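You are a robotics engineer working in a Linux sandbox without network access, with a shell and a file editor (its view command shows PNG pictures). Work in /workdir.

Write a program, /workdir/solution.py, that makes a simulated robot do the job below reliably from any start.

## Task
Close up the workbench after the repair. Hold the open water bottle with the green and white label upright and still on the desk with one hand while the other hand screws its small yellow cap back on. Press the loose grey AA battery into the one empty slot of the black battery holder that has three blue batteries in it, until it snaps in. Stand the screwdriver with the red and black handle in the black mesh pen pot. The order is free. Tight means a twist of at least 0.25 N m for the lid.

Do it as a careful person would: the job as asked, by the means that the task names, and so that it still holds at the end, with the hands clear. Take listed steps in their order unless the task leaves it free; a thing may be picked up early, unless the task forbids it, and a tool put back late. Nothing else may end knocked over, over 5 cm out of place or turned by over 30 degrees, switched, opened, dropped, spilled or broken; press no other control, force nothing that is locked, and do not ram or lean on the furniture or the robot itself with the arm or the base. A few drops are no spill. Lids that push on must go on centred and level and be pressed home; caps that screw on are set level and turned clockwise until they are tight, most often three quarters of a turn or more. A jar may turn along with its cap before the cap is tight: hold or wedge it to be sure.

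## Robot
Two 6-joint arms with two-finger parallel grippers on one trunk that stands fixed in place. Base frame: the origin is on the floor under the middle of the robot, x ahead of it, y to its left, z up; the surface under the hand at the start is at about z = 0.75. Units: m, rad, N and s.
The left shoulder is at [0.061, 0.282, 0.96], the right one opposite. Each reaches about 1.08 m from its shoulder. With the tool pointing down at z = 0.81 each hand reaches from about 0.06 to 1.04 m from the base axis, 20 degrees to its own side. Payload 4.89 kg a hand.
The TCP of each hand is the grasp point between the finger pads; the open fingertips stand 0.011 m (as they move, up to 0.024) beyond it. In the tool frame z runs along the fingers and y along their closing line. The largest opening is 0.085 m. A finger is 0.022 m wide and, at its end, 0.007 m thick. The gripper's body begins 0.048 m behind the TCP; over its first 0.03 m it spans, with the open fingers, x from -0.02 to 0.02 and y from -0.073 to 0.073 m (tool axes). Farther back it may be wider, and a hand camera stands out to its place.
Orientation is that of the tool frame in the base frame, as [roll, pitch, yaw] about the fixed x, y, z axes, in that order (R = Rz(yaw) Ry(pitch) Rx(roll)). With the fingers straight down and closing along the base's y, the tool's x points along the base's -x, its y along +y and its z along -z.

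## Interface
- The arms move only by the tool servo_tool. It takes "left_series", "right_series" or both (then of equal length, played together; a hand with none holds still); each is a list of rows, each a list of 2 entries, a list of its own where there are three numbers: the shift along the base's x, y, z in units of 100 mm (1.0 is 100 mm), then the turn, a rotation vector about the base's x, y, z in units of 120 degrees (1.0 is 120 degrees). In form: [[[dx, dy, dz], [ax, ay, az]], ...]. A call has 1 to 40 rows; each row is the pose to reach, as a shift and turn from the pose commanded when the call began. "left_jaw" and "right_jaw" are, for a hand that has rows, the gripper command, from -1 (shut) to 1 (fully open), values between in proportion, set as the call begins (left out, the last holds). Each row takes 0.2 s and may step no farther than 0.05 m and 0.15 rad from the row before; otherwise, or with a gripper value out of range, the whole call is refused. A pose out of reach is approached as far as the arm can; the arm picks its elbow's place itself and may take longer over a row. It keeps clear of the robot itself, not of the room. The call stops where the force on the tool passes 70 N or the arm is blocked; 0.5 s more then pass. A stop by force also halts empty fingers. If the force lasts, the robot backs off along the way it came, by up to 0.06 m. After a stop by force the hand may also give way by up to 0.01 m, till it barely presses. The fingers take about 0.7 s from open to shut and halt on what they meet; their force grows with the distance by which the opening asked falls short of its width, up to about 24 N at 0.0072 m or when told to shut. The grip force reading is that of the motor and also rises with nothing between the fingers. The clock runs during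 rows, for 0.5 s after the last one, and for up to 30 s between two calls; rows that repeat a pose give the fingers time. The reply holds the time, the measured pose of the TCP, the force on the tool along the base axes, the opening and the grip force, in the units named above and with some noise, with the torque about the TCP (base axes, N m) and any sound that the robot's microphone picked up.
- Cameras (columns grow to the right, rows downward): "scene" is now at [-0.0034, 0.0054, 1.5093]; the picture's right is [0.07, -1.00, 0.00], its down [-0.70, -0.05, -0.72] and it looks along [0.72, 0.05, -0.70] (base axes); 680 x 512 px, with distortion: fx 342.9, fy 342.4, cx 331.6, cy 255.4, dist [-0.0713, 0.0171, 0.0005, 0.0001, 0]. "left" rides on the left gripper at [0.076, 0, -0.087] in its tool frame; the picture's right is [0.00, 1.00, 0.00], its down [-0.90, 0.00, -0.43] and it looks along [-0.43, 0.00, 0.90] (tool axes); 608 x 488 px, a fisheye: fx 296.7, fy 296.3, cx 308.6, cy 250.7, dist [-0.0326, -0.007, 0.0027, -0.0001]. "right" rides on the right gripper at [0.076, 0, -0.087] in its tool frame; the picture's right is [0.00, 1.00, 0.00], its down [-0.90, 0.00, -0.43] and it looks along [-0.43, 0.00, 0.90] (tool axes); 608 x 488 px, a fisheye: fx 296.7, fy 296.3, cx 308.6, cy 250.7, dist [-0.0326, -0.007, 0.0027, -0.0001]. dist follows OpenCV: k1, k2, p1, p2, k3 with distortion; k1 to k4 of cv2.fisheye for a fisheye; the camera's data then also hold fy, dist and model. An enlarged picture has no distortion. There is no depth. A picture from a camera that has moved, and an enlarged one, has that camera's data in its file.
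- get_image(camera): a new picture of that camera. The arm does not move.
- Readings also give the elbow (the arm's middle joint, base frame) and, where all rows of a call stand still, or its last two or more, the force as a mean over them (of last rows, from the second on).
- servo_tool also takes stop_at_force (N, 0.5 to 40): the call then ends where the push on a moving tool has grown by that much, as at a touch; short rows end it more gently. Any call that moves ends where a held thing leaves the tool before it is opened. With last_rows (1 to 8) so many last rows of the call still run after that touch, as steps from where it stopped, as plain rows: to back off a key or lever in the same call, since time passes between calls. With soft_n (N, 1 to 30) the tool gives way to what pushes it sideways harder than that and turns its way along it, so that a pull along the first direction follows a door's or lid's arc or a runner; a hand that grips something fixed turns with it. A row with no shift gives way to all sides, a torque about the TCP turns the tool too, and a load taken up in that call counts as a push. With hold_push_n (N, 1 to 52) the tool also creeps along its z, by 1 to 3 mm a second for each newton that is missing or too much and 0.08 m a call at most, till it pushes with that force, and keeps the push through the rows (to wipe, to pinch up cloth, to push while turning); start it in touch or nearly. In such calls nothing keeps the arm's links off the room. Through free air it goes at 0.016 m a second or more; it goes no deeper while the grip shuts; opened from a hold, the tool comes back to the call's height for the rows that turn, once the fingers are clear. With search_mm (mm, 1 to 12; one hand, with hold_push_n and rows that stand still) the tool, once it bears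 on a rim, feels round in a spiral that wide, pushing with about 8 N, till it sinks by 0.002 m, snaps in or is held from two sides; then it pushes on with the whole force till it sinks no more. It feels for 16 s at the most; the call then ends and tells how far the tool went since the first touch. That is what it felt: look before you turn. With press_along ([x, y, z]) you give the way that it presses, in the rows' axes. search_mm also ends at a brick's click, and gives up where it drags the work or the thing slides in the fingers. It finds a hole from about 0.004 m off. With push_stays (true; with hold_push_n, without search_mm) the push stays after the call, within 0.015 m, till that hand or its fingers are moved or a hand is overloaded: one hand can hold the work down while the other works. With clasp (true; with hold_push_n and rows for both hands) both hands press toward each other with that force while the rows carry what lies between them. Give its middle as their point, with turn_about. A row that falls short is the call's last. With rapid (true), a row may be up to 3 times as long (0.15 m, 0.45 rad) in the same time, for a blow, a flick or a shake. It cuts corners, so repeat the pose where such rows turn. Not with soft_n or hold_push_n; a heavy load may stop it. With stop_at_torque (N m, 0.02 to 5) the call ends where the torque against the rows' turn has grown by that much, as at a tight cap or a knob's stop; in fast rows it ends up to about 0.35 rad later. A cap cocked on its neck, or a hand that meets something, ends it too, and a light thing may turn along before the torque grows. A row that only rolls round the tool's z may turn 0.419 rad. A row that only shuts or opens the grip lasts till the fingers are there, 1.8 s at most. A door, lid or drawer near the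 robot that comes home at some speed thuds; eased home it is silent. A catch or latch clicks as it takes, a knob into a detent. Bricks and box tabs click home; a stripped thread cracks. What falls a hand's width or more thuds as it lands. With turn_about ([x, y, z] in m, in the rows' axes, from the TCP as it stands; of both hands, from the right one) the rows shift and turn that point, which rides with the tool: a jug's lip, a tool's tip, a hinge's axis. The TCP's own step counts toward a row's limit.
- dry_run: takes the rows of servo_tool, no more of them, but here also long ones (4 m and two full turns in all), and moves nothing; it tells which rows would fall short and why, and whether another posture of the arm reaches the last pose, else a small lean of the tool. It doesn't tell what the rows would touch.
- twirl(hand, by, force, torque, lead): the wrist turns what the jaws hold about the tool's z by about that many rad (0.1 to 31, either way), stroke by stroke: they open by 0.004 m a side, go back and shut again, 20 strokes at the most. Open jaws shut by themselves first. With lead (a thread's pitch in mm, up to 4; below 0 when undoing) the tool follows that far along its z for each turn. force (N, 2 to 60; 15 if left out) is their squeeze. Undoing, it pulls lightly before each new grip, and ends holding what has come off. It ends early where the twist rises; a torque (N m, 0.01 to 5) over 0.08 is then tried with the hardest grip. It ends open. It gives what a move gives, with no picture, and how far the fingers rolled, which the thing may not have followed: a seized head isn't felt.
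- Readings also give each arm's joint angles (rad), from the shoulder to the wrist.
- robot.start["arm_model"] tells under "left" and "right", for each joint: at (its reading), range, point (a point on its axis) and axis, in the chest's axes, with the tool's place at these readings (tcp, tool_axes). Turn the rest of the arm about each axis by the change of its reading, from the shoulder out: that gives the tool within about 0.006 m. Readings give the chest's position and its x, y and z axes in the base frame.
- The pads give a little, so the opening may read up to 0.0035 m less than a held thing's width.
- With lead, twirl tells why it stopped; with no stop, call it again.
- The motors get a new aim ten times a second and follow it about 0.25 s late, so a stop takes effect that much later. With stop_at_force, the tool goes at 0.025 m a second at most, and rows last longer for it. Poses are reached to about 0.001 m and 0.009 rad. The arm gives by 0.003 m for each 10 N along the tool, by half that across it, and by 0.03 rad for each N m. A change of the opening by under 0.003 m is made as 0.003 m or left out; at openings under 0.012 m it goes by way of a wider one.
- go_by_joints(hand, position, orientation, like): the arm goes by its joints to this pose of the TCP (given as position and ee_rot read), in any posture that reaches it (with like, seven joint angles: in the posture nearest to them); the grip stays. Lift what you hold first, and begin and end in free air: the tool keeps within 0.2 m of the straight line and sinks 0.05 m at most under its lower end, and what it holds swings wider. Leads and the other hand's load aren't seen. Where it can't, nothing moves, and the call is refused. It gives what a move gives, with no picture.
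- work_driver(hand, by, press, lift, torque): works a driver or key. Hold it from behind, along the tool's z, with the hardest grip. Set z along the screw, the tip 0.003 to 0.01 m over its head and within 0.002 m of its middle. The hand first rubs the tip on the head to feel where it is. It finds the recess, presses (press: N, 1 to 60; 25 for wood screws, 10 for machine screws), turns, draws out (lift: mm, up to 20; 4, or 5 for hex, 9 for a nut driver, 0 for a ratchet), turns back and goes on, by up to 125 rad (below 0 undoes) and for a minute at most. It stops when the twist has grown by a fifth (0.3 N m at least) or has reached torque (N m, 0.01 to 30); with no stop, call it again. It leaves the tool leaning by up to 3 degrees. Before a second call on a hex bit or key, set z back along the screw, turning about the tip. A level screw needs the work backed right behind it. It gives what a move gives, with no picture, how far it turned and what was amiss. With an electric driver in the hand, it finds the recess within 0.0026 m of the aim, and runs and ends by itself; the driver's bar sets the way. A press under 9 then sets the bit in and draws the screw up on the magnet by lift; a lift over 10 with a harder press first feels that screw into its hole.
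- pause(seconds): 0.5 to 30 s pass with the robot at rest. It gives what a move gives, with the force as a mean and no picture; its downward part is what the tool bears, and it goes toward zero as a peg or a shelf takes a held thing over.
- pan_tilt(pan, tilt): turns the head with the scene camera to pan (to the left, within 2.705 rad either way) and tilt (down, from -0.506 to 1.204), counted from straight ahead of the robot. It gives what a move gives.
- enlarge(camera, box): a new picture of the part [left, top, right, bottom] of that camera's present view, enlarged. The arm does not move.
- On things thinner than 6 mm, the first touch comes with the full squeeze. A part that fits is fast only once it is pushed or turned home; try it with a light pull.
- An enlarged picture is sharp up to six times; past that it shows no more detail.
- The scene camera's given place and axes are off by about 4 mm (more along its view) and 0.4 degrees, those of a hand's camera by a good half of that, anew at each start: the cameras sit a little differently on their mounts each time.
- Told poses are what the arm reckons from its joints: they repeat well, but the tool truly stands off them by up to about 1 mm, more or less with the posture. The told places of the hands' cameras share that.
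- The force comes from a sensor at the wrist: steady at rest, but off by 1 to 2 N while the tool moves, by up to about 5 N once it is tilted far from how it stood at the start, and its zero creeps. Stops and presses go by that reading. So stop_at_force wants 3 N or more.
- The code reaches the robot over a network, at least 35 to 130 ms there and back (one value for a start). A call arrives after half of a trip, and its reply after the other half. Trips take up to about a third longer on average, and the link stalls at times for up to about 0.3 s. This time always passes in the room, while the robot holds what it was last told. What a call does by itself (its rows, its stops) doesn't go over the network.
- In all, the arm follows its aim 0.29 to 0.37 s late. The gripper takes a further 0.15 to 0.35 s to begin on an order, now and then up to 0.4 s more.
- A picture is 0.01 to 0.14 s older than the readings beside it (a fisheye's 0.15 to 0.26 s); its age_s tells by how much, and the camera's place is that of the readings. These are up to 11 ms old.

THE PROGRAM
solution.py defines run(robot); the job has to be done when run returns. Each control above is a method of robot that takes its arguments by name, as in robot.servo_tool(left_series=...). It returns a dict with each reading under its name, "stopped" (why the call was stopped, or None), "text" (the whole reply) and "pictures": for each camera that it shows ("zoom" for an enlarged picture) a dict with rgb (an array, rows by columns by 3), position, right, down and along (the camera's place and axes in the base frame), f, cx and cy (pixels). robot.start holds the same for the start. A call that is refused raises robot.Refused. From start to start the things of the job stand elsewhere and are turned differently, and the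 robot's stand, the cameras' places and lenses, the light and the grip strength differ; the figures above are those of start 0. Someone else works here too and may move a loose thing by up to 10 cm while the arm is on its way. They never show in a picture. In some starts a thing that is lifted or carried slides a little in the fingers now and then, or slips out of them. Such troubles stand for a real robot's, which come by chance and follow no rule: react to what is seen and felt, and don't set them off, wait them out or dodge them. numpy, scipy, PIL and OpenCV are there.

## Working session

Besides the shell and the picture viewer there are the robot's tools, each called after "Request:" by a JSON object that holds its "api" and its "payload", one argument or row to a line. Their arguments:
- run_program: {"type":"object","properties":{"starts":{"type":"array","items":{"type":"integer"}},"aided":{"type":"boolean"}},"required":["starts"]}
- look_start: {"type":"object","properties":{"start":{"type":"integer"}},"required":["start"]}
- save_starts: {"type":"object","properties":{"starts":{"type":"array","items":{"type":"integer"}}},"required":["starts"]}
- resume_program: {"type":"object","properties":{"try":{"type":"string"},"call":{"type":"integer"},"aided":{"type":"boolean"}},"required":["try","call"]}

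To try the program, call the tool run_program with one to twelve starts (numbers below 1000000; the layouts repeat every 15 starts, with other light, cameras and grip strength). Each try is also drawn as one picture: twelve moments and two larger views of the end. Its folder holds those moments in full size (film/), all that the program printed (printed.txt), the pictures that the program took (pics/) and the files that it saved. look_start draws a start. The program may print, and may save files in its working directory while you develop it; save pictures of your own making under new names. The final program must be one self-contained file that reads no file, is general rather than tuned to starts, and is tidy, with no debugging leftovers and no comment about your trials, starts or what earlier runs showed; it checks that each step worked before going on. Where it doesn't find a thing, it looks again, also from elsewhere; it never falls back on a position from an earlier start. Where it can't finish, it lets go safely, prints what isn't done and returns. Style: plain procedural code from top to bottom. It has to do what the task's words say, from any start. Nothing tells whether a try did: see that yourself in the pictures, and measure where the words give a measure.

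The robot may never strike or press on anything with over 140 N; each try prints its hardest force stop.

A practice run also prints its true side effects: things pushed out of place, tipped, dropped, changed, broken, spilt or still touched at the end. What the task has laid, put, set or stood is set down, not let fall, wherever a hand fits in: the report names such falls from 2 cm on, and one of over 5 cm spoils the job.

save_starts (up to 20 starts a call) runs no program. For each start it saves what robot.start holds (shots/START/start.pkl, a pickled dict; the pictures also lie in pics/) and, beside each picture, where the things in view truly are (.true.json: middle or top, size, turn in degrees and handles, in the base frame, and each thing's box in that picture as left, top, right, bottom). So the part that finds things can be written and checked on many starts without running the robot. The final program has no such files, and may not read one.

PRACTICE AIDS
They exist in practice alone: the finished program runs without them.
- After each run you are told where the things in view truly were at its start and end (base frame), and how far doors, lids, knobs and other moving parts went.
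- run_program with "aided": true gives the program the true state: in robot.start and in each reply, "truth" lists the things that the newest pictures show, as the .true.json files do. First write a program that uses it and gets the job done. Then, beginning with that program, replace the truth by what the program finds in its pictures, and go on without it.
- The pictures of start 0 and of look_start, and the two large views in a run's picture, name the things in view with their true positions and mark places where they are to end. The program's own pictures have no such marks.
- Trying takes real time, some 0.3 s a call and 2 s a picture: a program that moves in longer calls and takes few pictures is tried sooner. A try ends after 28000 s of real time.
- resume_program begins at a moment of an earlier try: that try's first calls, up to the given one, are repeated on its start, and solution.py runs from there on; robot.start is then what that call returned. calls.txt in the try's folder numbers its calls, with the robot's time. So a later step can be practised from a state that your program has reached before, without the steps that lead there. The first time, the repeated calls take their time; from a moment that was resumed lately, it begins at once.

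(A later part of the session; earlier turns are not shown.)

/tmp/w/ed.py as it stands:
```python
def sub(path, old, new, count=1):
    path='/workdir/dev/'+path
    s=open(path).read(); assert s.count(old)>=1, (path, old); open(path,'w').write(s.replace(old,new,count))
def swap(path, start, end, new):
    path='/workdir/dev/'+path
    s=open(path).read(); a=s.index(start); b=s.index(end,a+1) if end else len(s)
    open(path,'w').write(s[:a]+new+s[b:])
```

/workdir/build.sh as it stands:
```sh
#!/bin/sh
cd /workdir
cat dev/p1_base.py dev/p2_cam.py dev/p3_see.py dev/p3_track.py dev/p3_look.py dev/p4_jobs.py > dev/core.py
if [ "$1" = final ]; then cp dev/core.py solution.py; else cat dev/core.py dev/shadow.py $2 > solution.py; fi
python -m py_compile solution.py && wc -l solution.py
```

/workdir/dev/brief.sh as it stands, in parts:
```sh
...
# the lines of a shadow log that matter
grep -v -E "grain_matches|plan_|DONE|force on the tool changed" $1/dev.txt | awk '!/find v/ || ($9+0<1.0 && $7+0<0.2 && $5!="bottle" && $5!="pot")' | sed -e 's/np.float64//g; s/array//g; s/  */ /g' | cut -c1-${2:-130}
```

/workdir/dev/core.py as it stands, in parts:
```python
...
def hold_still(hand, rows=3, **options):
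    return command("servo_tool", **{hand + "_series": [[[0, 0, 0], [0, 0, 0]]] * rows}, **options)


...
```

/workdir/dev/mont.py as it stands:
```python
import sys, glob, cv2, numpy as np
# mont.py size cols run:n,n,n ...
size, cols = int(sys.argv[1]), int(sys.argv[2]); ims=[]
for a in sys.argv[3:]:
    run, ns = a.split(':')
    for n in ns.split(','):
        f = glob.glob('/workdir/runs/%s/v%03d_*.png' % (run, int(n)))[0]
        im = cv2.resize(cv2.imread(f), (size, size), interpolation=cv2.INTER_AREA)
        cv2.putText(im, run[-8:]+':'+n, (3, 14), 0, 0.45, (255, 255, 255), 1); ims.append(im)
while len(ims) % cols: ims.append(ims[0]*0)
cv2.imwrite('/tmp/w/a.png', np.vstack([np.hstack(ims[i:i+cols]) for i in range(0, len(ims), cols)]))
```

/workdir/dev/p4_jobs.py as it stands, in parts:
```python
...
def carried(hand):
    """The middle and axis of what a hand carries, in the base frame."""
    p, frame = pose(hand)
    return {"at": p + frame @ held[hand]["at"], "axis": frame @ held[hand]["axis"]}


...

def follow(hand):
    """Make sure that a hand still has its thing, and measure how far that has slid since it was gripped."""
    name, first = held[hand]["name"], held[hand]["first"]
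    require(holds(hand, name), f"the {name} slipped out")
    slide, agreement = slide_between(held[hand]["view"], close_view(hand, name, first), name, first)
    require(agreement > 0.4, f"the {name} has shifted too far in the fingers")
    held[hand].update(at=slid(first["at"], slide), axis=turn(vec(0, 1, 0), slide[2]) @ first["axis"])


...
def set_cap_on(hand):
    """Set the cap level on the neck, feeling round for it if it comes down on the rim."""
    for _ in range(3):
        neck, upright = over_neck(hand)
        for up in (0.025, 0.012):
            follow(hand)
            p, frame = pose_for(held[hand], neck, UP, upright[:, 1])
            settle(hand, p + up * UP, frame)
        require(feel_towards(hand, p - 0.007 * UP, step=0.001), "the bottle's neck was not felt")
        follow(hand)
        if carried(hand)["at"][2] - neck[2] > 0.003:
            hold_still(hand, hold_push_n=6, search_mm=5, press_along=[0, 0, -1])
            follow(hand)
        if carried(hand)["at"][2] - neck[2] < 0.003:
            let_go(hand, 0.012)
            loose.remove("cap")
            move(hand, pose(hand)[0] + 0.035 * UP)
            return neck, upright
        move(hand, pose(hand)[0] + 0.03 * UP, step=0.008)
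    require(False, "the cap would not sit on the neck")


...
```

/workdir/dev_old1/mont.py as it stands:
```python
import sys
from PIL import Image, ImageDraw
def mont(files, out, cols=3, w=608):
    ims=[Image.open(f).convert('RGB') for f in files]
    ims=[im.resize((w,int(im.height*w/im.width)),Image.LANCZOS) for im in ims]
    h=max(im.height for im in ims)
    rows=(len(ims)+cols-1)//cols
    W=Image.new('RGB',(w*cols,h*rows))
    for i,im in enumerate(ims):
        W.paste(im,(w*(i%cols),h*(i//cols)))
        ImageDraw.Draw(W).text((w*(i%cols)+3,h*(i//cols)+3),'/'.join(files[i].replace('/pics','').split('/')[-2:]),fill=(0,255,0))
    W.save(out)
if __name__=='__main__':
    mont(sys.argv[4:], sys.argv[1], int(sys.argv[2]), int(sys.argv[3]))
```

```bash
cd /workdir; sed -e 's/np.float64//g; s/array//g; s/  */ /g' runs/019_start0/dev.txt | grep -E "cap|wheel|hollow|plan_g|plan_rest|feel|SAY|put_down" | head -52 | cut -c1-140; ls runs/019_start0 | grep v0[123] | tr '\n' ' '
```

```text
 177.4 find v4 l cap reach 0.270 sure 1.58 err [ 1.5 -0.1] 0.0 tilt 180
 177.4 find v5 l cap reach 0.270 sure 1.62 err [0. 0.3] 0.0 tilt 180
 177.4 find v6 l cap reach 0.270 sure 1.61 err [0. 0.4] 0.0 tilt 180
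 177.4 find v9 r cap reach 0.270 sure 1.57 err [0.6 2.3] 0.0 tilt 180
 177.4 find v9 r wheel reach 0.270 sure 0.92 err [1.6 0.4] 55.2 tilt 180
 210.9 find v10 r cap reach 0.010 sure 1.61 err [1.5 1.4] 0.0 tilt 180
 210.9 find v10 r wheel reach 0.010 sure 0.94 err [-1.7 0.3] 1.0 tilt 180
 210.9 hollow v11 0.81 tilt 180
 210.9 plan_grasp ('right', 'room 0.030', ([ 0.38, 0.66, -0.64]), ([0.32, 0.56, 0.77]))
 222.7 find v12 r cap reach 0.008 sure 1.61 err [1.5 1.4] 0.0 tilt 180
 224.8 find v13 r cap reach 0.008 sure 1.57 err [1.1 1.4] 0.0 tilt 180
 230.0 feel_towards (False, ([-0.1, -0.6, -0.5]), 'tip', (2.8), 'held', None)
 233.7 follow v15 cap slid [ 0.1 0. -0.2] -0.4 deg roll -0 q 0.97 elev -89.6 err [ 1.4 -0.3 0.6] tilt 180 at [0.476, 0.027, 0.781]
 233.7 plan_rest ('right', 'room 0.028', ([-0. , -0.64, -0.77]), ([ 0. , 0.77, -0.64]))
 248.4 feel_towards (True, ([ 0.1, 0.1, 13.6]), 'tip', (2.8), 'held', (14.6))
 253.5 put_down DONE cpu 29
 259.9 TRUE MOVE cap [0.476, 0.027, 0.781] seen at 234 -> [0.458, -0.07, 0.766] -180.0 90
 259.9 find v16 r cap reach 0.010 sure 0.95 err [ 0.2 -2. ] 0.0 tilt 90
 259.9 find v16 r wheel reach 0.010 sure 1.34 err [-0.1 0.5] 90.8 tilt 90
 259.9 plan_grasp ('right', 'room 0.030', ([-0.01, 0.77, -0.64]), ([-0.01, 0.64, 0.77]))
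 268.1 find v17 r wheel reach 0.008 sure 1.36 err [0.3 1.8] 90.0 tilt 90
 270.8 find v18 r wheel reach 0.008 sure 1.38 err [-0.1 1.2] 90.0 tilt 90
 274.2 feel_towards (False, ([ 0.1, 0.1, -0.2]), 'tip', (3.2), 'held', None)
 277.8 follow v20 cap slid [ 0.1 0. -0.2] 0.1 deg roll -1 q 0.96 elev -0.1 err [ 1.2 -0. 0.5] tilt 90 at [0.458, -0.07, 0.791]
 277.8 plan_rest ('right', 'room 0.024', ([ 0.65, -0. , -0.76]), ([-0.76, 0. , -0.65]))
 293.8 feel_towards (True, ([ 0.6, 0.5, 14.1]), 'tip', (0.7), 'held', (5.6))
 298.9 put_down DONE cpu 34
 305.4 TRUE MOVE cap [0.458, -0.07, 0.791] seen at 278 -> [0.461, -0.159, 0.756] -137.0 0
 305.4 find v21 r cap reach 0.010 sure 1.58 err [-0.5 -0.5] 0.0 tilt 0
 305.4 find v21 r wheel reach 0.010 sure 0.97 err [ 0.8 -0.1] -32.1 tilt 0
 305.4 hollow v22 0.00 tilt 0
 305.4 plan_grasp ('right', 'room 0.030', ([ 0., 0., -1.]), ([-0.94, -0.34, 0. ]))
 311.1 find v23 r cap reach 0.008 sure 1.55 err [-0.1 -0.5] 0.0 tilt 0
 314.4 find v24 r cap reach 0.008 sure 1.58 err [-0.5 -0.5] 0.0 tilt 0
 319.7 feel_towards (False, ([-0. , 0.3, -0.2]), 'tip', (5.1), 'held', None)
 323.4 follow v26 cap slid [0. 0. 0.] -0.3 deg roll 0 q 0.99 elev 89.7 err [-0.3 -0.3 0.7] tilt 0 at [0.46, -0.159, 0.782]
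 346.3 feel_towards (False, ([0.7, 0.4, 0.5]), 'tip', (96.1), 'held', None)
 356.5 follow v32 cap slid [ 0.3 0. -0.3] 0.7 deg roll 0 q 0.88 elev 89.0 err [ 0.9 -0.2 0.2] tilt 0 at [0.571, 0.132, 1.03]
 359.7 follow v33 cap slid [ 0.3 0. -0.3] 0.6 deg roll -0 q 0.89 elev 89.9 err [ 0.3 -0. 0.1] tilt 1 at [0.572, 0.132, 0.988]
 367.2 feel_towards (True, ([-0.3, 0.1, 7.1]), 'tip', (208.2), 'held', (213.1))
 367.2 follow v34 cap slid [3. 0. 1.9] -5.3 deg roll 6 q 0.57 elev 84.0 err [3.2 0.3 2.1] tilt 0 at [0.572, 0.132, 0.963]
 380.9 feel_towards (True, ([-0. , 0.8, 11.8]), 'tip', (219.3), 'held', None)
 441.3 feel_towards (True, ([0.1, 0.3, 9. ]), 'tip', (216.5), 'held', None)
 443.2 cap_bottle DONE cpu 43
 475.5 find v36 l capped reach 0.010 sure 2.54 err [-0.8 -0.2] 0.0
 475.5 plan_grasp ('left', 'room 0.023', ([ 0., 0., -1.]), ([-0., 1., 0.]))
 487.7 feel_towards (False, ([ 0.4, -0.3, 0.3]), 'tip', (3.8), 'held', None)
 521.7 feel_towards (True, ([ 0.4, -0.1, 12.5]), 'tip', (19.5), 'held', (24.5))
 534.1 feel_towards (True, ([ 0.5, 0.3, 12.4]), 'tip', (24.3), 'held', None)
 550.0 plan_grasp ('left', 'room 0.030', ([ 0.18, -0.62, -0.77]), ([ 0.21, -0.74, 0.64]))
 550.0 plan_grasp ('right', 'room 0.030', ([ 0.18, -0.62, -0.77]), ([ 0.21, -0.74, 0.64]))
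 553.8 plan_grasp ('right', 'room 0.030', ([ 0.18, -0.62, -0.77]), ([ 0.21, -0.74, 0.64]))
v010_look_down.png v011_shows_hollow.png v012_sight.png v013_sight.png v014_close_view.png v015_close_view.png v016_look_down.png v017_sight.png v018_sight.png v019_close_view.png v020_close_view.png v021_look_down.png v022_shows_hollow.png v023_sight.png v024_sight.png v025_close_view.png v026_close_view.png v027_look_down.png v028_sight.png v029_sight.png v030_sight.png v031_sight.png v032_close_view.png v033_close_view.png v034_close_view.png v035_look_down.png v036_look_down.png v037_sight.png v038_sight.png v039_close_view.png 
```

```bash
cd /workdir && python dev/mont.py 300 4 019_start0:13,14,18,19,25,32,33,34
```

```text
(no output)
```

View /tmp/w/a.png

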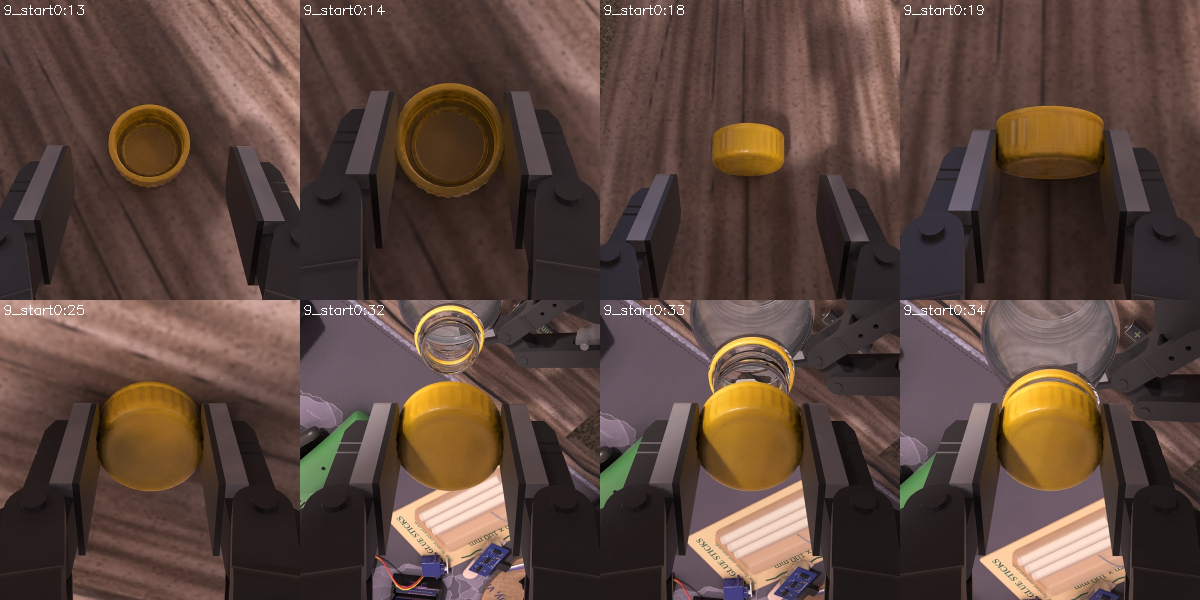

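```bash
cd /workdir && python - <<'EOF'
import sys; sys.path.insert(0,'/tmp/w')
from ed import *
sub('p4_jobs.py','''        follow(hand)
        if carried(hand)["at"][2] - neck[2] > 0.003:
            hold_still(hand, hold_push_n=6, search_mm=5, press_along=[0, 0, -1])
            follow(hand)
        if''','''        if carried(hand)["at"][2] - neck[2] > 0.003:
            hold_still(hand, hold_push_n=6, search_mm=5, press_along=[0, 0, -1])
        if''')
EOF
./build.sh
```

```text
1541 solution.py
```

Request:
{"api": "run_program", "payload": {
  "starts": [31,33,34,35,36,38,40,41,42,43,44,37],
  "aided": true
}}

```text
start 31: the program ran to its end; ended at 591 s after 239 calls; force stops 0; side effects: none; picture: runs/020_start31/film.png
truly, at the start (base frame, m): water bottle middle [0.483, -0.114, 0.856], turned -25.0 degrees; cross-head screwdriver middle [0.39, -0.416, 0.759], turned 85.0 degrees; pen pot middle [0.493, -0.257, 0.799], turned 94.0 degrees; target box middle [0.683, -0.22, 0.851], turned -90.0 degrees; lid middle [0.41, -0.11, 0.756], turned -90.0 degrees; test button middle [0.616, -0.435, 0.771], slid to -0.0 (shut 0.0, open 0.002); battery tester middle [0.625, -0.435, 0.767], turned -90.0 degrees; 9 volt adapter middle [0.622, -0.055, 0.776], turned -90.0 degrees; AA battery middle [0.47, 0.13, 0.757], turned -90.0 degrees
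truly, at the end (base frame, m): water bottle middle [0.483, -0.115, 0.856], turned -27.0 degrees; cross-head screwdriver middle [0.497, -0.258, 0.816], turned -2.0 degrees; pen pot middle [0.493, -0.257, 0.799], turned 94.0 degrees; lid middle [0.483, -0.115, 0.96], turned 102.0 degrees; near flywheel middle [0.626, 0.474, 0.9], turned to -0.0 degrees (shut 0.0, open 360.0); jumper wire middle [0.607, 0.407, 0.833]; jumper wire middle [0.615, 0.391, 0.83]; launcher turret middle [0.678, 0.583, 0.974], turned to 0.0 degrees (shut 0.0, open 30.0); far flywheel middle [0.731, 0.474, 0.902], turned to -0.0 degrees (shut 0.0, open 360.0); jumper wire middle [0.629, 0.448, 0.81]; jumper wire middle [0.592, 0.4, 0.776]; jumper wire middle [0.584, 0.401, 0.763]; usb plug middle [0.603, 0.391, 0.767], turned -90.0 degrees; barrel plug middle [0.582, 0.34, 0.758], turned -178.0 degrees; jumper wire middle [0.586, 0.431, 0.758]; test button middle [0.616, -0.435, 0.771], slid to -0.0 (shut 0.0, open 0.002)
truly, parts that move: test button slides from 0 (shut) to 2 (open) mm: -0 at the start, -0 to -0 on the way, -0 at the end; near flywheel turns from 0 (shut) to 360 (open) degrees: -0 at the start, -0 to -0 on the way, -0 at the end; launcher turret turns from 0 (shut) to 30 (open) degrees: 0 at the start, 0 to 0 on the way, 0 at the end; far flywheel turns from 0 (shut) to 360 (open) degrees: -0 at the start, -0 to -0 on the way, -0 at the end; tester needle turns from 0 (shut) to 84 (open) degrees: 0 at the start, 0 to 0 on the way, 0 at the end; tape measure lock slides from 0 (shut) to 8 (open) mm: 0 at the start, 0 to 0 on the way, 0 at the end; tape measure hook slides from 0 (shut) to 58 (open) mm: -0 at the start, -0 to -0 on the way, -0 at the end
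145 Could not yet cap the bottle: the cap has shifted too far in the fingers.

start 33: the program ran to its end; ended at 574 s after 225 calls; force stops 0; side effects: none; picture: runs/020_start33/film.png
truly, at the start (base frame, m): water bottle middle [0.456, -0.107, 0.856], turned -147.0 degrees; cross-head screwdriver middle [0.304, -0.224, 0.759], turned -113.0 degrees; pen pot middle [0.456, -0.355, 0.799], turned 117.0 degrees; adapter cord middle [0.505, 0.234, 0.752]; target box middle [0.633, -0.12, 0.851], turned -90.0 degrees; 9 volt adapter middle [0.572, 0.045, 0.776], turned -90.0 degrees; test button middle [0.566, -0.335, 0.771], slid to -0.0 (shut 0.0, open 0.002); AA battery middle [0.42, 0.23, 0.757], turned -90.0 degrees; glue gun middle [0.675, 0.145, 0.771], turned -78.0 degrees; hot glue stick middle [0.618, 0.311, 0.763], turned -16.0 degrees; battery tester middle [0.575, -0.335, 0.767], turned -90.0 degrees; hot glue stick middle [0.621, 0.323, 0.763], turned -16.0 degrees; hot glue stick middle [0.624, 0.335, 0.763], turned -16.0 degrees; opened glue stick pack middle [0.625, 0.349, 0.76], turned -106.0 degrees; rechargeable AA battery middle [0.56, -0.43, 0.761], turned 0.0 degrees; jumper wire middle [0.596, 0.389, 0.762]
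truly, at the end (base frame, m): water bottle middle [0.456, -0.108, 0.856], turned -147.0 degrees; cross-head screwdriver middle [0.453, -0.36, 0.816], turned -82.0 degrees; pen pot middle [0.456, -0.355, 0.799], turned 117.0 degrees; lid middle [0.456, -0.108, 0.96], turned -7.0 degrees; near flywheel middle [0.576, 0.574, 0.9], turned to -0.0 degrees (shut 0.0, open 360.0); jumper wire middle [0.565, 0.491, 0.83]; jumper wire middle [0.557, 0.507, 0.833]; test button middle [0.566, -0.335, 0.771], slid to -0.0 (shut 0.0, open 0.002); far flywheel middle [0.681, 0.574, 0.902], turned to -0.0 degrees (shut 0.0, open 360.0); tester needle middle [0.6, -0.326, 0.772], turned to 0.0 degrees (shut 0.0, open 84.0); launcher turret middle [0.628, 0.683, 0.974], turned to 0.0 degrees (shut 0.0, open 30.0); jumper wire middle [0.579, 0.548, 0.81]; barrel plug middle [0.532, 0.44, 0.758], turned -178.0 degrees; battery tester middle [0.575, -0.335, 0.767], turned -90.0 degrees; rechargeable AA battery middle [0.56, -0.43, 0.761], turned 0.0 degrees; jumper wire middle [0.542, 0.5, 0.776]
truly, parts that move: test button slides from 0 (shut) to 2 (open) mm: -0 at the start, -0 to -0 on the way, -0 at the end; near flywheel turns from 0 (shut) to 360 (open) degrees: -0 at the start, -0 to -0 on the way, -0 at the end; far flywheel turns from 0 (shut) to 360 (open) degrees: -0 at the start, -0 to -0 on the way, -0 at the end; launcher turret turns from 0 (shut) to 30 (open) degrees: 0 at the start, 0 to 0 on the way, 0 at the end; tester needle turns from 0 (shut) to 84 (open) degrees: 0 at the start, 0 to 0 on the way, 0 at the end; tape measure hook slides from 0 (shut) to 58 (open) mm: -0 at the start, -0 to -0 on the way, -0 at the end; tape measure lock slides from 0 (shut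) to 8 (open) mm: 0 at the start, 0 to 0 on the way, 0 at the end
395 Could not yet stand the screwdriver in the pot: the left hand cannot get over the desk there.

start 34: the program ran to its end; ended at 453 s after 185 calls; force stops 0; side effects: none; picture: runs/020_start34/film.png
truly, at the start (base frame, m): water bottle middle [0.3, 0.112, 0.856], turned 91.0 degrees; spare holder's second slot middle [0.772, 0.322, 0.76], turned 122.0 degrees; cross-head screwdriver middle [0.289, -0.295, 0.759], turned 99.0 degrees; pen pot middle [0.396, -0.411, 0.799], turned 100.0 degrees; target box middle [0.633, -0.17, 0.851], turned -90.0 degrees; test button middle [0.566, -0.385, 0.771], slid to -0.0 (shut 0.0, open 0.002); battery tester middle [0.575, -0.385, 0.767], turned -90.0 degrees; near flywheel middle [0.576, 0.524, 0.9], turned to -0.0 degrees (shut 0.0, open 360.0); jumper wire middle [0.565, 0.441, 0.83]; jumper wire middle [0.557, 0.457, 0.833]; adapter cord middle [0.505, 0.184, 0.752]; hot glue stick middle [0.618, 0.261, 0.763], turned -16.0 degrees; hot glue stick middle [0.621, 0.273, 0.763], turned -16.0 degrees; hot glue stick middle [0.624, 0.285, 0.763], turned -16.0 degrees; AA battery middle [0.42, 0.18, 0.757], turned -90.0 degrees; far flywheel middle [0.681, 0.524, 0.902], turned to -0.0 degrees (shut 0.0, open 360.0)
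truly, at the end (base frame, m): water bottle middle [0.3, 0.112, 0.856], turned 90.0 degrees; spare holder's second slot middle [0.772, 0.323, 0.76], turned 122.0 degrees; cross-head screwdriver middle [0.4, -0.412, 0.815], turned -46.0 degrees; pen pot middle [0.396, -0.411, 0.799], turned 100.0 degrees; near flywheel middle [0.576, 0.524, 0.9], turned to -0.0 degrees (shut 0.0, open 360.0); jumper wire middle [0.557, 0.457, 0.833]; jumper wire middle [0.565, 0.441, 0.83]; lid middle [0.3, 0.112, 0.96], turned 31.0 degrees; launcher turret middle [0.628, 0.633, 0.974], turned to 0.0 degrees (shut 0.0, open 30.0); far flywheel middle [0.681, 0.524, 0.902], turned to -0.0 degrees (shut 0.0, open 360.0); jumper wire middle [0.579, 0.498, 0.81]; test button middle [0.566, -0.385, 0.771], slid to -0.0 (shut 0.0, open 0.002); jumper wire middle [0.542, 0.45, 0.776]; barrel plug middle [0.532, 0.39, 0.758], turned -178.0 degrees; usb plug middle [0.553, 0.441, 0.767], turned -90.0 degrees; jumper wire middle [0.534, 0.451, 0.763]
truly, parts that move: test button slides from 0 (shut) to 2 (open) mm: -0 at the start, -0 to -0 on the way, -0 at the end; near flywheel turns from 0 (shut) to 360 (open) degrees: -0 at the start, -0 to -0 on the way, -0 at the end; far flywheel turns from 0 (shut) to 360 (open) degrees: -0 at the start, -0 to -0 on the way, -0 at the end; launcher turret turns from 0 (shut) to 30 (open) degrees: 0 at the start, 0 to 0 on the way, 0 at the end; tester needle turns from 0 (shut) to 84 (open) degrees: 0 at the start, 0 to 0 on the way, 0 at the end; tape measure hook slides from 0 (shut) to 58 (open) mm: -0 at the start, -0 to -0 on the way, -0 at the end; tape measure lock slides from 0 (shut) to 8 (open) mm: 0 at the start, 0 to 0 on the way, 0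 at the end

start 35: the program ran to its end; ended at 443 s after 179 calls; force stops 0; side effects: none; picture: runs/020_start35/film.png
truly, at the start (base frame, m): water bottle middle [0.443, 0.039, 0.856], turned 134.0 degrees; spare holder's second slot middle [0.772, 0.322, 0.76], turned 122.0 degrees; cross-head screwdriver middle [0.268, -0.232, 0.759], turned 82.0 degrees; pen pot middle [0.344, -0.528, 0.799], turned 32.0 degrees; adapter cord middle [0.505, 0.184, 0.752]; hot glue stick middle [0.618, 0.261, 0.763], turned -16.0 degrees; AA battery middle [0.42, 0.18, 0.757], turned -90.0 degrees; hot glue stick middle [0.621, 0.273, 0.763], turned -16.0 degrees; target box middle [0.633, -0.17, 0.851], turned -90.0 degrees; hot glue stick middle [0.624, 0.285, 0.763], turned -16.0 degrees; glue gun middle [0.675, 0.095, 0.771], turned -78.0 degrees; opened glue stick pack middle [0.625, 0.299, 0.76], turned -106.0 degrees; 9 volt adapter middle [0.572, -0.005, 0.776], turned -90.0 degrees; test button middle [0.566, -0.385, 0.771], slid to -0.0 (shut 0.0, open 0.002); jumper wire middle [0.596, 0.339, 0.762]; jumper wire middle [0.565, 0.441, 0.83]
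truly, at the end (base frame, m): water bottle middle [0.444, 0.039, 0.856], turned 136.0 degrees; spare holder's second slot middle [0.772, 0.322, 0.76], turned 122.0 degrees; cross-head screwdriver middle [0.343, -0.532, 0.815], turned -89.0 degrees; pen pot middle [0.344, -0.528, 0.799], turned 32.0 degrees; near flywheel middle [0.576, 0.524, 0.9], turned to -0.0 degrees (shut 0.0, open 360.0); jumper wire middle [0.557, 0.457, 0.833]; jumper wire middle [0.565, 0.441, 0.83]; launcher turret middle [0.628, 0.633, 0.974], turned to 0.0 degrees (shut 0.0, open 30.0); far flywheel middle [0.681, 0.524, 0.902], turned to -0.0 degrees (shut 0.0, open 360.0); lid middle [0.444, 0.039, 0.96], turned 12.0 degrees; jumper wire middle [0.579, 0.498, 0.81]; jumper wire middle [0.542, 0.45, 0.776]; test button middle [0.566, -0.385, 0.771], slid to -0.0 (shut 0.0, open 0.002); barrel plug middle [0.532, 0.39, 0.758], turned -178.0 degrees; usb plug middle [0.553, 0.441, 0.767], turned -90.0 degrees; jumper wire middle [0.534, 0.451, 0.763]
truly, parts that move: test button slides from 0 (shut) to 2 (open) mm: -0 at the start, -0 to -0 on the way, -0 at the end; near flywheel turns from 0 (shut) to 360 (open) degrees: -0 at the start, -0 to -0 on the way, -0 at the end; launcher turret turns from 0 (shut) to 30 (open) degrees: 0 at the start, 0 to 0 on the way, 0 at the end; far flywheel turns from 0 (shut) to 360 (open) degrees: -0 at the start, -0 to -0 on the way, -0 at the end; tester needle turns from 0 (shut) to 84 (open) degrees: 0 at the start, 0 to 0 on the way, 0 at the end; tape measure hook slides from 0 (shut) to 58 (open) mm: -0 at the start, -0 to -0 on the way, -0 at the end; tape measure lock slides from 0 (shut) to 8 (open) mm: 0 at the start, 0 to 0 on the way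, 0 at the end

start 36: the program ran to its end; ended at 464 s after 179 calls; force stops 0; side effects: none; picture: runs/020_start36/film.png
truly, at the start (base frame, m): water bottle middle [0.353, 0.085, 0.856], turned 97.0 degrees; spare holder's second slot middle [0.772, 0.323, 0.76], turned 122.0 degrees; cross-head screwdriver middle [0.421, -0.171, 0.759], turned -171.0 degrees; pen pot middle [0.375, -0.273, 0.799], turned 139.0 degrees; near flywheel middle [0.575, 0.524, 0.9], turned to -0.0 degrees (shut 0.0, open 360.0); jumper wire middle [0.565, 0.441, 0.83]; jumper wire middle [0.557, 0.457, 0.833]; target box middle [0.633, -0.17, 0.851], turned -90.0 degrees; far flywheel middle [0.68, 0.525, 0.902], turned to -0.0 degrees (shut 0.0, open 360.0); launcher turret middle [0.628, 0.633, 0.974], turned to 0.0 degrees (shut 0.0, open 30.0); jumper wire middle [0.579, 0.498, 0.81]; jumper wire middle [0.596, 0.34, 0.762]; sensor lead middle [0.632, 0.414, 0.78]; sensor lead middle [0.629, 0.414, 0.779]; sensor lead middle [0.634, 0.414, 0.78]; jumper wire middle [0.542, 0.45, 0.776]
truly, at the end (base frame, m): water bottle middle [0.352, 0.086, 0.856], turned 99.0 degrees; spare holder's second slot middle [0.771, 0.322, 0.76], turned 122.0 degrees; cross-head screwdriver middle [0.379, -0.272, 0.815], turned -9.0 degrees; pen pot middle [0.375, -0.273, 0.799], turned 140.0 degrees; near flywheel middle [0.575, 0.524, 0.9], turned to -0.0 degrees (shut 0.0, open 360.0); jumper wire middle [0.557, 0.457, 0.833]; jumper wire middle [0.565, 0.441, 0.83]; lid middle [0.352, 0.086, 0.96], turned 14.0 degrees; launcher turret middle [0.628, 0.633, 0.974], turned to 0.0 degrees (shut 0.0, open 30.0); far flywheel middle [0.68, 0.525, 0.902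], turned to -0.0 degrees (shut 0.0, open 360.0); jumper wire middle [0.579, 0.498, 0.81]; test button middle [0.566, -0.385, 0.771], slid to -0.0 (shut 0.0, open 0.002); jumper wire middle [0.542, 0.45, 0.776]; barrel plug middle [0.531, 0.391, 0.758], turned -178.0 degrees; usb plug middle [0.553, 0.441, 0.767], turned -90.0 degrees; tester needle middle [0.6, -0.376, 0.772], turned to 0.0 degrees (shut 0.0, open 84.0)
truly, parts that move: near flywheel turns from 0 (shut) to 360 (open) degrees: -0 at the start, -0 to -0 on the way, -0 at the end; far flywheel turns from 0 (shut) to 360 (open) degrees: -0 at the start, -0 to -0 on the way, -0 at the end; launcher turret turns from 0 (shut) to 30 (open) degrees: 0 at the start, 0 to 0 on the way, 0 at the end; test button slides from 0 (shut) to 2 (open) mm: -0 at the start, -0 to -0 on the way, -0 at the end; tester needle turns from 0 (shut) to 84 (open) degrees: 0 at the start, 0 to 0 on the way, 0 at the end; tape measure hook slides from 0 (shut) to 58 (open) mm: -0 at the start, -0 to -0 on the way, -0 at the end; tape measure lock slides from 0 (shut) to 8 (open) mm: 0 at the start, 0 to 0 on the way, 0 at the end

start 38: the program ran to its end; ended at 763 s after 300 calls; force stops 0; side effects: none; picture: runs/020_start38/film.png
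truly, at the start (base frame, m): water bottle middle [0.476, -0.056, 0.856], turned 179.0 degrees; spare holder's second slot middle [0.772, 0.322, 0.76], turned 122.0 degrees; cross-head screwdriver middle [0.277, -0.225, 0.759], turned 120.0 degrees; pen pot middle [0.285, -0.492, 0.799], turned -74.0 degrees; target box middle [0.633, -0.17, 0.851], turned -90.0 degrees; adapter cord middle [0.505, 0.184, 0.752]; hot glue stick middle [0.618, 0.261, 0.763], turned -16.0 degrees; jumper wire middle [0.565, 0.441, 0.83]; hot glue stick middle [0.621, 0.273, 0.763], turned -16.0 degrees; AA battery middle [0.42, 0.18, 0.757], turned -90.0 degrees; hot glue stick middle [0.624, 0.285, 0.763], turned -16.0 degrees; jumper wire middle [0.557, 0.457, 0.833]; near flywheel middle [0.576, 0.524, 0.9], turned to -0.0 degrees (shut 0.0, open 360.0); opened glue stick pack middle [0.625, 0.299, 0.76], turned -106.0 degrees; jumper wire middle [0.596, 0.339, 0.762]; glue gun middle [0.675, 0.095, 0.771], turned -78.0 degrees
truly, at the end (base frame, m): water bottle middle [0.476, -0.056, 0.856], turned 179.0 degrees; spare holder's second slot middle [0.772, 0.322, 0.76], turned 122.0 degrees; cross-head screwdriver middle [0.282, -0.487, 0.816], turned 94.0 degrees; pen pot middle [0.285, -0.492, 0.799], turned -74.0 degrees; near flywheel middle [0.576, 0.524, 0.9], turned to -0.0 degrees (shut 0.0, open 360.0); jumper wire middle [0.557, 0.457, 0.833]; jumper wire middle [0.565, 0.441, 0.83]; lid middle [0.476, -0.056, 0.96], turned -30.0 degrees; launcher turret middle [0.628, 0.633, 0.974], turned to 0.0 degrees (shut 0.0, open 30.0); far flywheel middle [0.681, 0.524, 0.902], turned to -0.0 degrees (shut 0.0, open 360.0); jumper wire middle [0.579, 0.498, 0.81]; jumper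 wire middle [0.542, 0.45, 0.776]; test button middle [0.566, -0.385, 0.771], slid to -0.0 (shut 0.0, open 0.002); barrel plug middle [0.532, 0.39, 0.758], turned -178.0 degrees; usb plug middle [0.553, 0.441, 0.767], turned -90.0 degrees; jumper wire middle [0.534, 0.451, 0.763]
truly, parts that move: near flywheel turns from 0 (shut) to 360 (open) degrees: -0 at the start, -0 to -0 on the way, -0 at the end; launcher turret turns from 0 (shut) to 30 (open) degrees: 0 at the start, 0 to 0 on the way, 0 at the end; far flywheel turns from 0 (shut) to 360 (open) degrees: -0 at the start, -0 to -0 on the way, -0 at the end; test button slides from 0 (shut) to 2 (open) mm: -0 at the start, -0 to -0 on the way, -0 at the end; tester needle turns from 0 (shut) to 84 (open) degrees: 0 at the start, 0 to 0 on the way, 0 at the end
310 Could not yet fit the battery: the left hand was stopped: stopped in row 12 (left hand): the held thing left the tool; the commanded pose is now the measured one.
404 Could not yet stand the screwdriver in the pot: the screwdriver has shifted too far in the fingers.
516 Could not yet fit the battery: the left hand was stopped: stopped in row 16 (left hand): the held thing left the tool; the commanded pose is now the measured one.
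670 Could not yet fit the battery: there is no room to take the battery.
713 Could not yet fit the battery: there is no room to take the battery.
758 Could not yet fit the battery: there is no room to take the battery.
763 Not done: fit the battery.

start 40: the program ran to its end; ended at 463 s after 190 calls; force stops 0; side effects: none; picture: runs/020_start40/film.png
truly, at the start (base frame, m): water bottle middle [0.456, 0.016, 0.856], turned -28.0 degrees; spare holder's second slot middle [0.822, 0.322, 0.76], turned 122.0 degrees; cross-head screwdriver middle [0.497, -0.344, 0.759], turned -119.0 degrees; pen pot middle [0.504, -0.142, 0.799], turned 4.0 degrees; target box middle [0.683, -0.17, 0.851], turned -90.0 degrees; near flywheel middle [0.626, 0.524, 0.9], turned to -0.0 degrees (shut 0.0, open 360.0); jumper wire middle [0.615, 0.441, 0.83]; jumper wire middle [0.607, 0.457, 0.833]; far flywheel middle [0.731, 0.524, 0.902], turned to -0.0 degrees (shut 0.0, open 360.0); hot glue stick middle [0.668, 0.261, 0.763], turned -16.0 degrees; hot glue stick middle [0.671, 0.273, 0.763], turned -16.0 degrees; hot glue stick middle [0.674, 0.285, 0.763], turned -16.0 degrees; jumper wire middle [0.646, 0.339, 0.762]; opened glue stick pack middle [0.675, 0.299, 0.76], turned -106.0 degrees; jumper wire middle [0.602, 0.358, 0.755]; sensor lead middle [0.682, 0.414, 0.78]
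truly, at the end (base frame, m): water bottle middle [0.456, 0.015, 0.856], turned -28.0 degrees; spare holder's second slot middle [0.822, 0.322, 0.76], turned 122.0 degrees; cross-head screwdriver middle [0.507, -0.138, 0.816], turned 79.0 degrees; pen pot middle [0.504, -0.142, 0.799], turned 4.0 degrees; near flywheel middle [0.626, 0.524, 0.9], turned to -0.0 degrees (shut 0.0, open 360.0); jumper wire middle [0.607, 0.457, 0.833]; jumper wire middle [0.615, 0.441, 0.83]; launcher turret middle [0.678, 0.633, 0.974], turned to 0.0 degrees (shut 0.0, open 30.0); lid middle [0.456, 0.015, 0.96], turned 32.0 degrees; far flywheel middle [0.731, 0.524, 0.902], turned to -0.0 degrees (shut 0.0, open 360.0); jumper wire middle [0.629, 0.498, 0.81]; jumper wire middle [0.592, 0.45, 0.776]; test button middle [0.616, -0.385, 0.771], slid to -0.0 (shut 0.0, open 0.002); barrel plug middle [0.582, 0.39, 0.758], turned -178.0 degrees; jumper wire middle [0.584, 0.451, 0.763]; usb plug middle [0.603, 0.441, 0.767], turned -90.0 degrees
truly, parts that move: near flywheel turns from 0 (shut) to 360 (open) degrees: -0 at the start, -0 to -0 on the way, -0 at the end; far flywheel turns from 0 (shut) to 360 (open) degrees: -0 at the start, -0 to -0 on the way, -0 at the end; launcher turret turns from 0 (shut) to 30 (open) degrees: 0 at the start, 0 to 0 on the way, 0 at the end; test button slides from 0 (shut) to 2 (open) mm: -0 at the start, -0 to -0 on the way, -0 at the end; tester needle turns from 0 (shut) to 84 (open) degrees: 0 at the start, 0 to 0 on the way, 0 at the end; tape measure lock slides from 0 (shut) to 8 (open) mm: 0 at the start, 0 to 0 on the way, 0 at the end; tape measure hook slides from 0 (shut) to 58 (open) mm: -0 at the start, -0 to -0 on the way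, -0 at the end

start 41: the program ran to its end; ended at 530 s after 216 calls; force stops 0; side effects: none; picture: runs/020_start41/film.png
truly, at the start (base frame, m): water bottle middle [0.441, -0.094, 0.856], turned 85.0 degrees; cross-head screwdriver middle [0.433, -0.322, 0.759], turned -45.0 degrees; pen pot middle [0.59, -0.309, 0.799], turned -33.0 degrees; test button middle [0.716, -0.335, 0.771], slid to -0.0 (shut 0.0, open 0.002); battery tester middle [0.725, -0.335, 0.767], turned -90.0 degrees; rechargeable AA battery middle [0.71, -0.43, 0.761], turned 0.0 degrees; rechargeable AA battery middle [0.71, -0.45, 0.761], turned 0.0 degrees; AA battery middle [0.71, -0.47, 0.761], turned 0.0 degrees; AA battery middle [0.71, -0.49, 0.761], turned 0.0 degrees; battery tray middle [0.71, -0.48, 0.76], turned -90.0 degrees; target box middle [0.783, -0.12, 0.851], turned -90.0 degrees; AA battery middle [0.71, -0.51, 0.761], turned 0.0 degrees; AA battery middle [0.57, 0.23, 0.757], turned -90.0 degrees; AA battery middle [0.71, -0.53, 0.761], turned 0.0 degrees
truly, at the end (base frame, m): water bottle middle [0.44, -0.096, 0.856], turned 85.0 degrees; cross-head screwdriver middle [0.594, -0.308, 0.815], turned 2.0 degrees; pen pot middle [0.59, -0.309, 0.799], turned -33.0 degrees; lid middle [0.44, -0.096, 0.96], turned 31.0 degrees; near flywheel middle [0.726, 0.574, 0.9], turned to -0.0 degrees (shut 0.0, open 360.0); jumper wire middle [0.707, 0.507, 0.833]; jumper wire middle [0.715, 0.491, 0.83]
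truly, parts that move: test button slides from 0 (shut) to 2 (open) mm: -0 at the start, -0 to -0 on the way, -0 at the end; near flywheel turns from 0 (shut) to 360 (open) degrees: -0 at the start, -0 to -0 on the way, -0 at the end; tester needle turns from 0 (shut) to 84 (open) degrees: 0 at the start, 0 to 0 on the way, 0 at the end; far flywheel turns from 0 (shut) to 360 (open) degrees: -0 at the start, -0 to -0 on the way, -0 at the end; launcher turret turns from 0 (shut) to 30 (open) degrees: 0 at the start, 0 to 0 on the way, 0 at the end; tape measure lock slides from 0 (shut) to 8 (open) mm: 0 at the start, 0 to 0 on the way, 0 at the end; tape measure hook slides from 0 (shut) to 58 (open) mm: -0 at the start, -0 to -0 on the way, -0 at the end; kitchen scale tare button slides from 0 (shut) to 2 (open) mm: -0 at the start, -0 to -0 on the way, -0 at the end
379 Could not yet stand the screwdriver in the pot: the pot is no longer there.

start 42: the program ran to its end; ended at 427 s after 187 calls; force stops 0; side effects: none; picture: runs/020_start42/film.png
truly, at the start (base frame, m): water bottle middle [0.615, -0.047, 0.856], turned -159.0 degrees; cross-head screwdriver middle [0.425, -0.315, 0.759], turned -76.0 degrees; pen pot middle [0.612, -0.175, 0.799], turned -97.0 degrees; AA battery middle [0.57, 0.23, 0.757], turned -90.0 degrees; adapter cord middle [0.655, 0.234, 0.752]; jumper wire middle [0.715, 0.491, 0.83]; hot glue stick middle [0.768, 0.311, 0.763], turned -16.0 degrees; hot glue stick middle [0.771, 0.323, 0.763], turned -16.0 degrees; jumper wire middle [0.707, 0.507, 0.833]; hot glue stick middle [0.774, 0.335, 0.763], turned -16.0 degrees; 9 volt adapter middle [0.722, 0.045, 0.776], turned -90.0 degrees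; opened glue stick pack middle [0.775, 0.349, 0.76], turned -106.0 degrees; barrel plug middle [0.682, 0.44, 0.758], turned -178.0 degrees; near flywheel middle [0.726, 0.574, 0.9], turned to -0.0 degrees (shut 0.0, open 360.0); lid middle [0.51, -0.01, 0.756], turned -90.0 degrees; glue gun middle [0.825, 0.145, 0.771], turned -78.0 degrees
truly, at the end (base frame, m): water bottle middle [0.615, -0.047, 0.856], turned -159.0 degrees; cross-head screwdriver middle [0.615, -0.172, 0.815], turned 79.0 degrees; pen pot middle [0.612, -0.175, 0.799], turned -97.0 degrees; lid middle [0.615, -0.047, 0.96], turned -8.0 degrees; near flywheel middle [0.726, 0.574, 0.9], turned to -0.0 degrees (shut 0.0, open 360.0); jumper wire middle [0.707, 0.507, 0.833]; jumper wire middle [0.715, 0.491, 0.83]
truly, parts that move: near flywheel turns from 0 (shut) to 360 (open) degrees: -0 at the start, -0 to -0 on the way, -0 at the end; test button slides from 0 (shut) to 2 (open) mm: -0 at the start, -0 to -0 on the way, -0 at the end; tester needle turns from 0 (shut) to 84 (open) degrees: 0 at the start, 0 to 0 on the way, 0 at the end; far flywheel turns from 0 (shut) to 360 (open) degrees: -0 at the start, -0 to -0 on the way, -0 at the end; launcher turret turns from 0 (shut) to 30 (open) degrees: 0 at the start, 0 to 0 on the way, 0 at the end; tape measure hook slides from 0 (shut) to 58 (open) mm: -0 at the start, -0 to -0 on the way, -0 at the end

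start 43: the program ran to its end; ended at 445 s after 178 calls; force stops 0; side effects: none; picture: runs/020_start43/film.png
truly, at the start (base frame, m): water bottle middle [0.395, 0.084, 0.856], turned -179.0 degrees; spare holder's second slot middle [0.722, 0.323, 0.76], turned 122.0 degrees; cross-head screwdriver middle [0.232, -0.237, 0.759], turned 61.0 degrees; pen pot middle [0.317, -0.442, 0.799], turned -137.0 degrees; target box middle [0.583, -0.17, 0.851], turned -90.0 degrees; test button middle [0.516, -0.385, 0.771], slid to -0.0 (shut 0.0, open 0.002); battery tester middle [0.525, -0.385, 0.767], turned -90.0 degrees; hot glue stick middle [0.568, 0.262, 0.763], turned -16.0 degrees; jumper wire middle [0.515, 0.441, 0.83]; hot glue stick middle [0.571, 0.273, 0.763], turned -16.0 degrees; hot glue stick middle [0.574, 0.285, 0.763], turned -16.0 degrees; near flywheel middle [0.525, 0.524, 0.9], turned to -0.0 degrees (shut 0.0, open 360.0); jumper wire middle [0.507, 0.457, 0.833]; adapter cord middle [0.455, 0.184, 0.752]; opened glue stick pack middle [0.575, 0.299, 0.76], turned -106.0 degrees; glue gun middle [0.625, 0.095, 0.771], turned -78.0 degrees
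truly, at the end (base frame, m): water bottle middle [0.395, 0.084, 0.856], turned -180.0 degrees; spare holder's second slot middle [0.722, 0.322, 0.76], turned 122.0 degrees; cross-head screwdriver middle [0.313, -0.438, 0.816], turned 92.0 degrees; pen pot middle [0.317, -0.441, 0.799], turned -137.0 degrees; near flywheel middle [0.525, 0.524, 0.9], turned to -0.0 degrees (shut 0.0, open 360.0); jumper wire middle [0.507, 0.457, 0.833]; jumper wire middle [0.515, 0.441, 0.83]; lid middle [0.395, 0.084, 0.96], turned 53.0 degrees; far flywheel middle [0.63, 0.525, 0.902], turned to -0.0 degrees (shut 0.0, open 360.0); launcher turret middle [0.578, 0.633, 0.974], turned to 0.0 degrees (shut 0.0, open 30.0); jumper wire middle [0.529, 0.498, 0.81]; test button middle [0.516, -0.385, 0.771], slid to -0.0 (shut 0.0, open 0.002); jumper wire middle [0.492, 0.45, 0.776]; target box middle [0.583, -0.17, 0.851], turned -90.0 degrees; sensor lead middle [0.582, 0.414, 0.78]; sensor lead middle [0.579, 0.414, 0.779]
truly, parts that move: test button slides from 0 (shut) to 2 (open) mm: -0 at the start, -0 to -0 on the way, -0 at the end; near flywheel turns from 0 (shut) to 360 (open) degrees: -0 at the start, -0 to -0 on the way, -0 at the end; far flywheel turns from 0 (shut) to 360 (open) degrees: -0 at the start, -0 to -0 on the way, -0 at the end; launcher turret turns from 0 (shut) to 30 (open) degrees: 0 at the start, 0 to 0 on the way, 0 at the end; tester needle turns from 0 (shut) to 84 (open) degrees: 0 at the start, 0 to 0 on the way, 0 at the end; tape measure hook slides from 0 (shut) to 58 (open) mm: -0 at the start, -0 to -0 on the way, -0 at the end; tape measure lock slides from 0 (shut) to 8 (open) mm: 0 at the start, 0 to 0 on the way, 0 at the end

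start 44: the program ran to its end; ended at 429 s after 181 calls; force stops 0; side effects: none; picture: runs/020_start44/film.png
truly, at the start (base frame, m): water bottle middle [0.596, 0.082, 0.856], turned -32.0 degrees; cross-head screwdriver middle [0.444, -0.341, 0.759], turned 67.0 degrees; pen pot middle [0.595, -0.306, 0.799], turned -52.0 degrees; AA battery middle [0.57, 0.23, 0.757], turned -90.0 degrees; adapter cord middle [0.655, 0.234, 0.752]; lid middle [0.51, -0.01, 0.756], turned -90.0 degrees; 9 volt adapter middle [0.722, 0.045, 0.776], turned -90.0 degrees; hot glue stick middle [0.768, 0.311, 0.763], turned -16.0 degrees
truly, at the end (base frame, m): water bottle middle [0.596, 0.082, 0.856], turned -33.0 degrees; cross-head screwdriver middle [0.599, -0.31, 0.816], turned 1.0 degrees; pen pot middle [0.596, -0.306, 0.799], turned -52.0 degrees; lid middle [0.596, 0.082, 0.96], turned 31.0 degrees; near flywheel middle [0.726, 0.574, 0.9], turned to -0.0 degrees (shut 0.0, open 360.0); jumper wire middle [0.707, 0.507, 0.833]; jumper wire middle [0.715, 0.491, 0.83]
truly, parts that move: near flywheel turns from 0 (shut) to 360 (open) degrees: -0 at the start, -0 to -0 on the way, -0 at the end; test button slides from 0 (shut) to 2 (open) mm: -0 at the start, -0 to -0 on the way, -0 at the end; tester needle turns from 0 (shut) to 84 (open) degrees: 0 at the start, 0 to 0 on the way, 0 at the end; far flywheel turns from 0 (shut) to 360 (open) degrees: -0 at the start, -0 to -0 on the way, -0 at the end; launcher turret turns from 0 (shut) to 30 (open) degrees: 0 at the start, 0 to 0 on the way, 0 at the end; tape measure hook slides from 0 (shut) to 58 (open) mm: -0 at the start, -0 to -0 on the way, -0 at the end

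start 37: the program ran to its end; ended at 694 s after 251 calls; force stops 0; side effects: none; picture: runs/020_start37/film.png
truly, at the start (base frame, m): water bottle middle [0.297, 0.179, 0.856], turned 107.0 degrees; spare holder's second slot middle [0.722, 0.322, 0.76], turned 122.0 degrees; cross-head screwdriver middle [0.28, -0.195, 0.759], turned 0.0 degrees; pen pot middle [0.369, -0.453, 0.799], turned 145.0 degrees; target box middle [0.583, -0.17, 0.851], turned -90.0 degrees; near flywheel middle [0.526, 0.524, 0.9], turned to -0.0 degrees (shut 0.0, open 360.0); far flywheel middle [0.631, 0.524, 0.902], turned to -0.0 degrees (shut 0.0, open 360.0); jumper wire middle [0.515, 0.441, 0.83]; jumper wire middle [0.507, 0.457, 0.833]; test button middle [0.516, -0.385, 0.771], slid to -0.0 (shut 0.0, open 0.002); battery charger middle [0.67, -0.385, 0.766], turned -90.0 degrees; battery tester middle [0.525, -0.385, 0.767], turned -90.0 degrees; launcher turret middle [0.578, 0.633, 0.974], turned to 0.0 degrees (shut 0.0, open 30.0); craft stick middle [0.742, -0.2, 0.757], turned -89.0 degrees; craft stick middle [0.764, -0.204, 0.757], turned -88.0 degrees; craft stick tray middle [0.775, -0.2, 0.759], turned -90.0 degrees
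truly, at the end (base frame, m): water bottle middle [0.296, 0.179, 0.856], turned 106.0 degrees; spare holder's second slot middle [0.722, 0.322, 0.76], turned 122.0 degrees; cross-head screwdriver middle [0.371, -0.449, 0.816], turned 45.0 degrees; pen pot middle [0.369, -0.453, 0.799], turned 145.0 degrees; near flywheel middle [0.526, 0.524, 0.9], turned to -0.0 degrees (shut 0.0, open 360.0); lid middle [0.296, 0.179, 0.96], turned 33.0 degrees; jumper wire middle [0.507, 0.457, 0.833]; jumper wire middle [0.515, 0.441, 0.83]; far flywheel middle [0.631, 0.524, 0.902], turned to -0.0 degrees (shut 0.0, open 360.0); launcher turret middle [0.578, 0.633, 0.974], turned to 0.0 degrees (shut 0.0, open 30.0); jumper wire middle [0.529, 0.498, 0.81]; test button middle [0.516, -0.385, 0.771], slid to -0.0 (shut 0.0, open 0.002); jumper wire middle [0.492, 0.45, 0.776]; target box middle [0.583, -0.17, 0.851], turned -90.0 degrees; sensor lead middle [0.582, 0.414, 0.78]; sensor lead middle [0.579, 0.414, 0.779]
truly, parts that move: near flywheel turns from 0 (shut) to 360 (open) degrees: -0 at the start, -0 to -0 on the way, -0 at the end; far flywheel turns from 0 (shut) to 360 (open) degrees: -0 at the start, -0 to -0 on the way, -0 at the end; test button slides from 0 (shut) to 2 (open) mm: -0 at the start, -0 to -0 on the way, -0 at the end; launcher turret turns from 0 (shut) to 30 (open) degrees: 0 at the start, 0 to 0 on the way, 0 at the end; tester needle turns from 0 (shut) to 84 (open) degrees: 0 at the start, 0 to 0 on the way, 0 at the end
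343 Could not yet fit the battery: the left hand fell short.
517 Could not yet fit the battery: row 1 steps farther than a row can; nothing moved.
573 Could not yet fit the battery: row 1 steps farther than a row can; nothing moved.
630 Could not yet fit the battery: the left hand fell short.
686 Could not yet fit the battery: the left hand fell short.
694 Not done: fit the battery.
```

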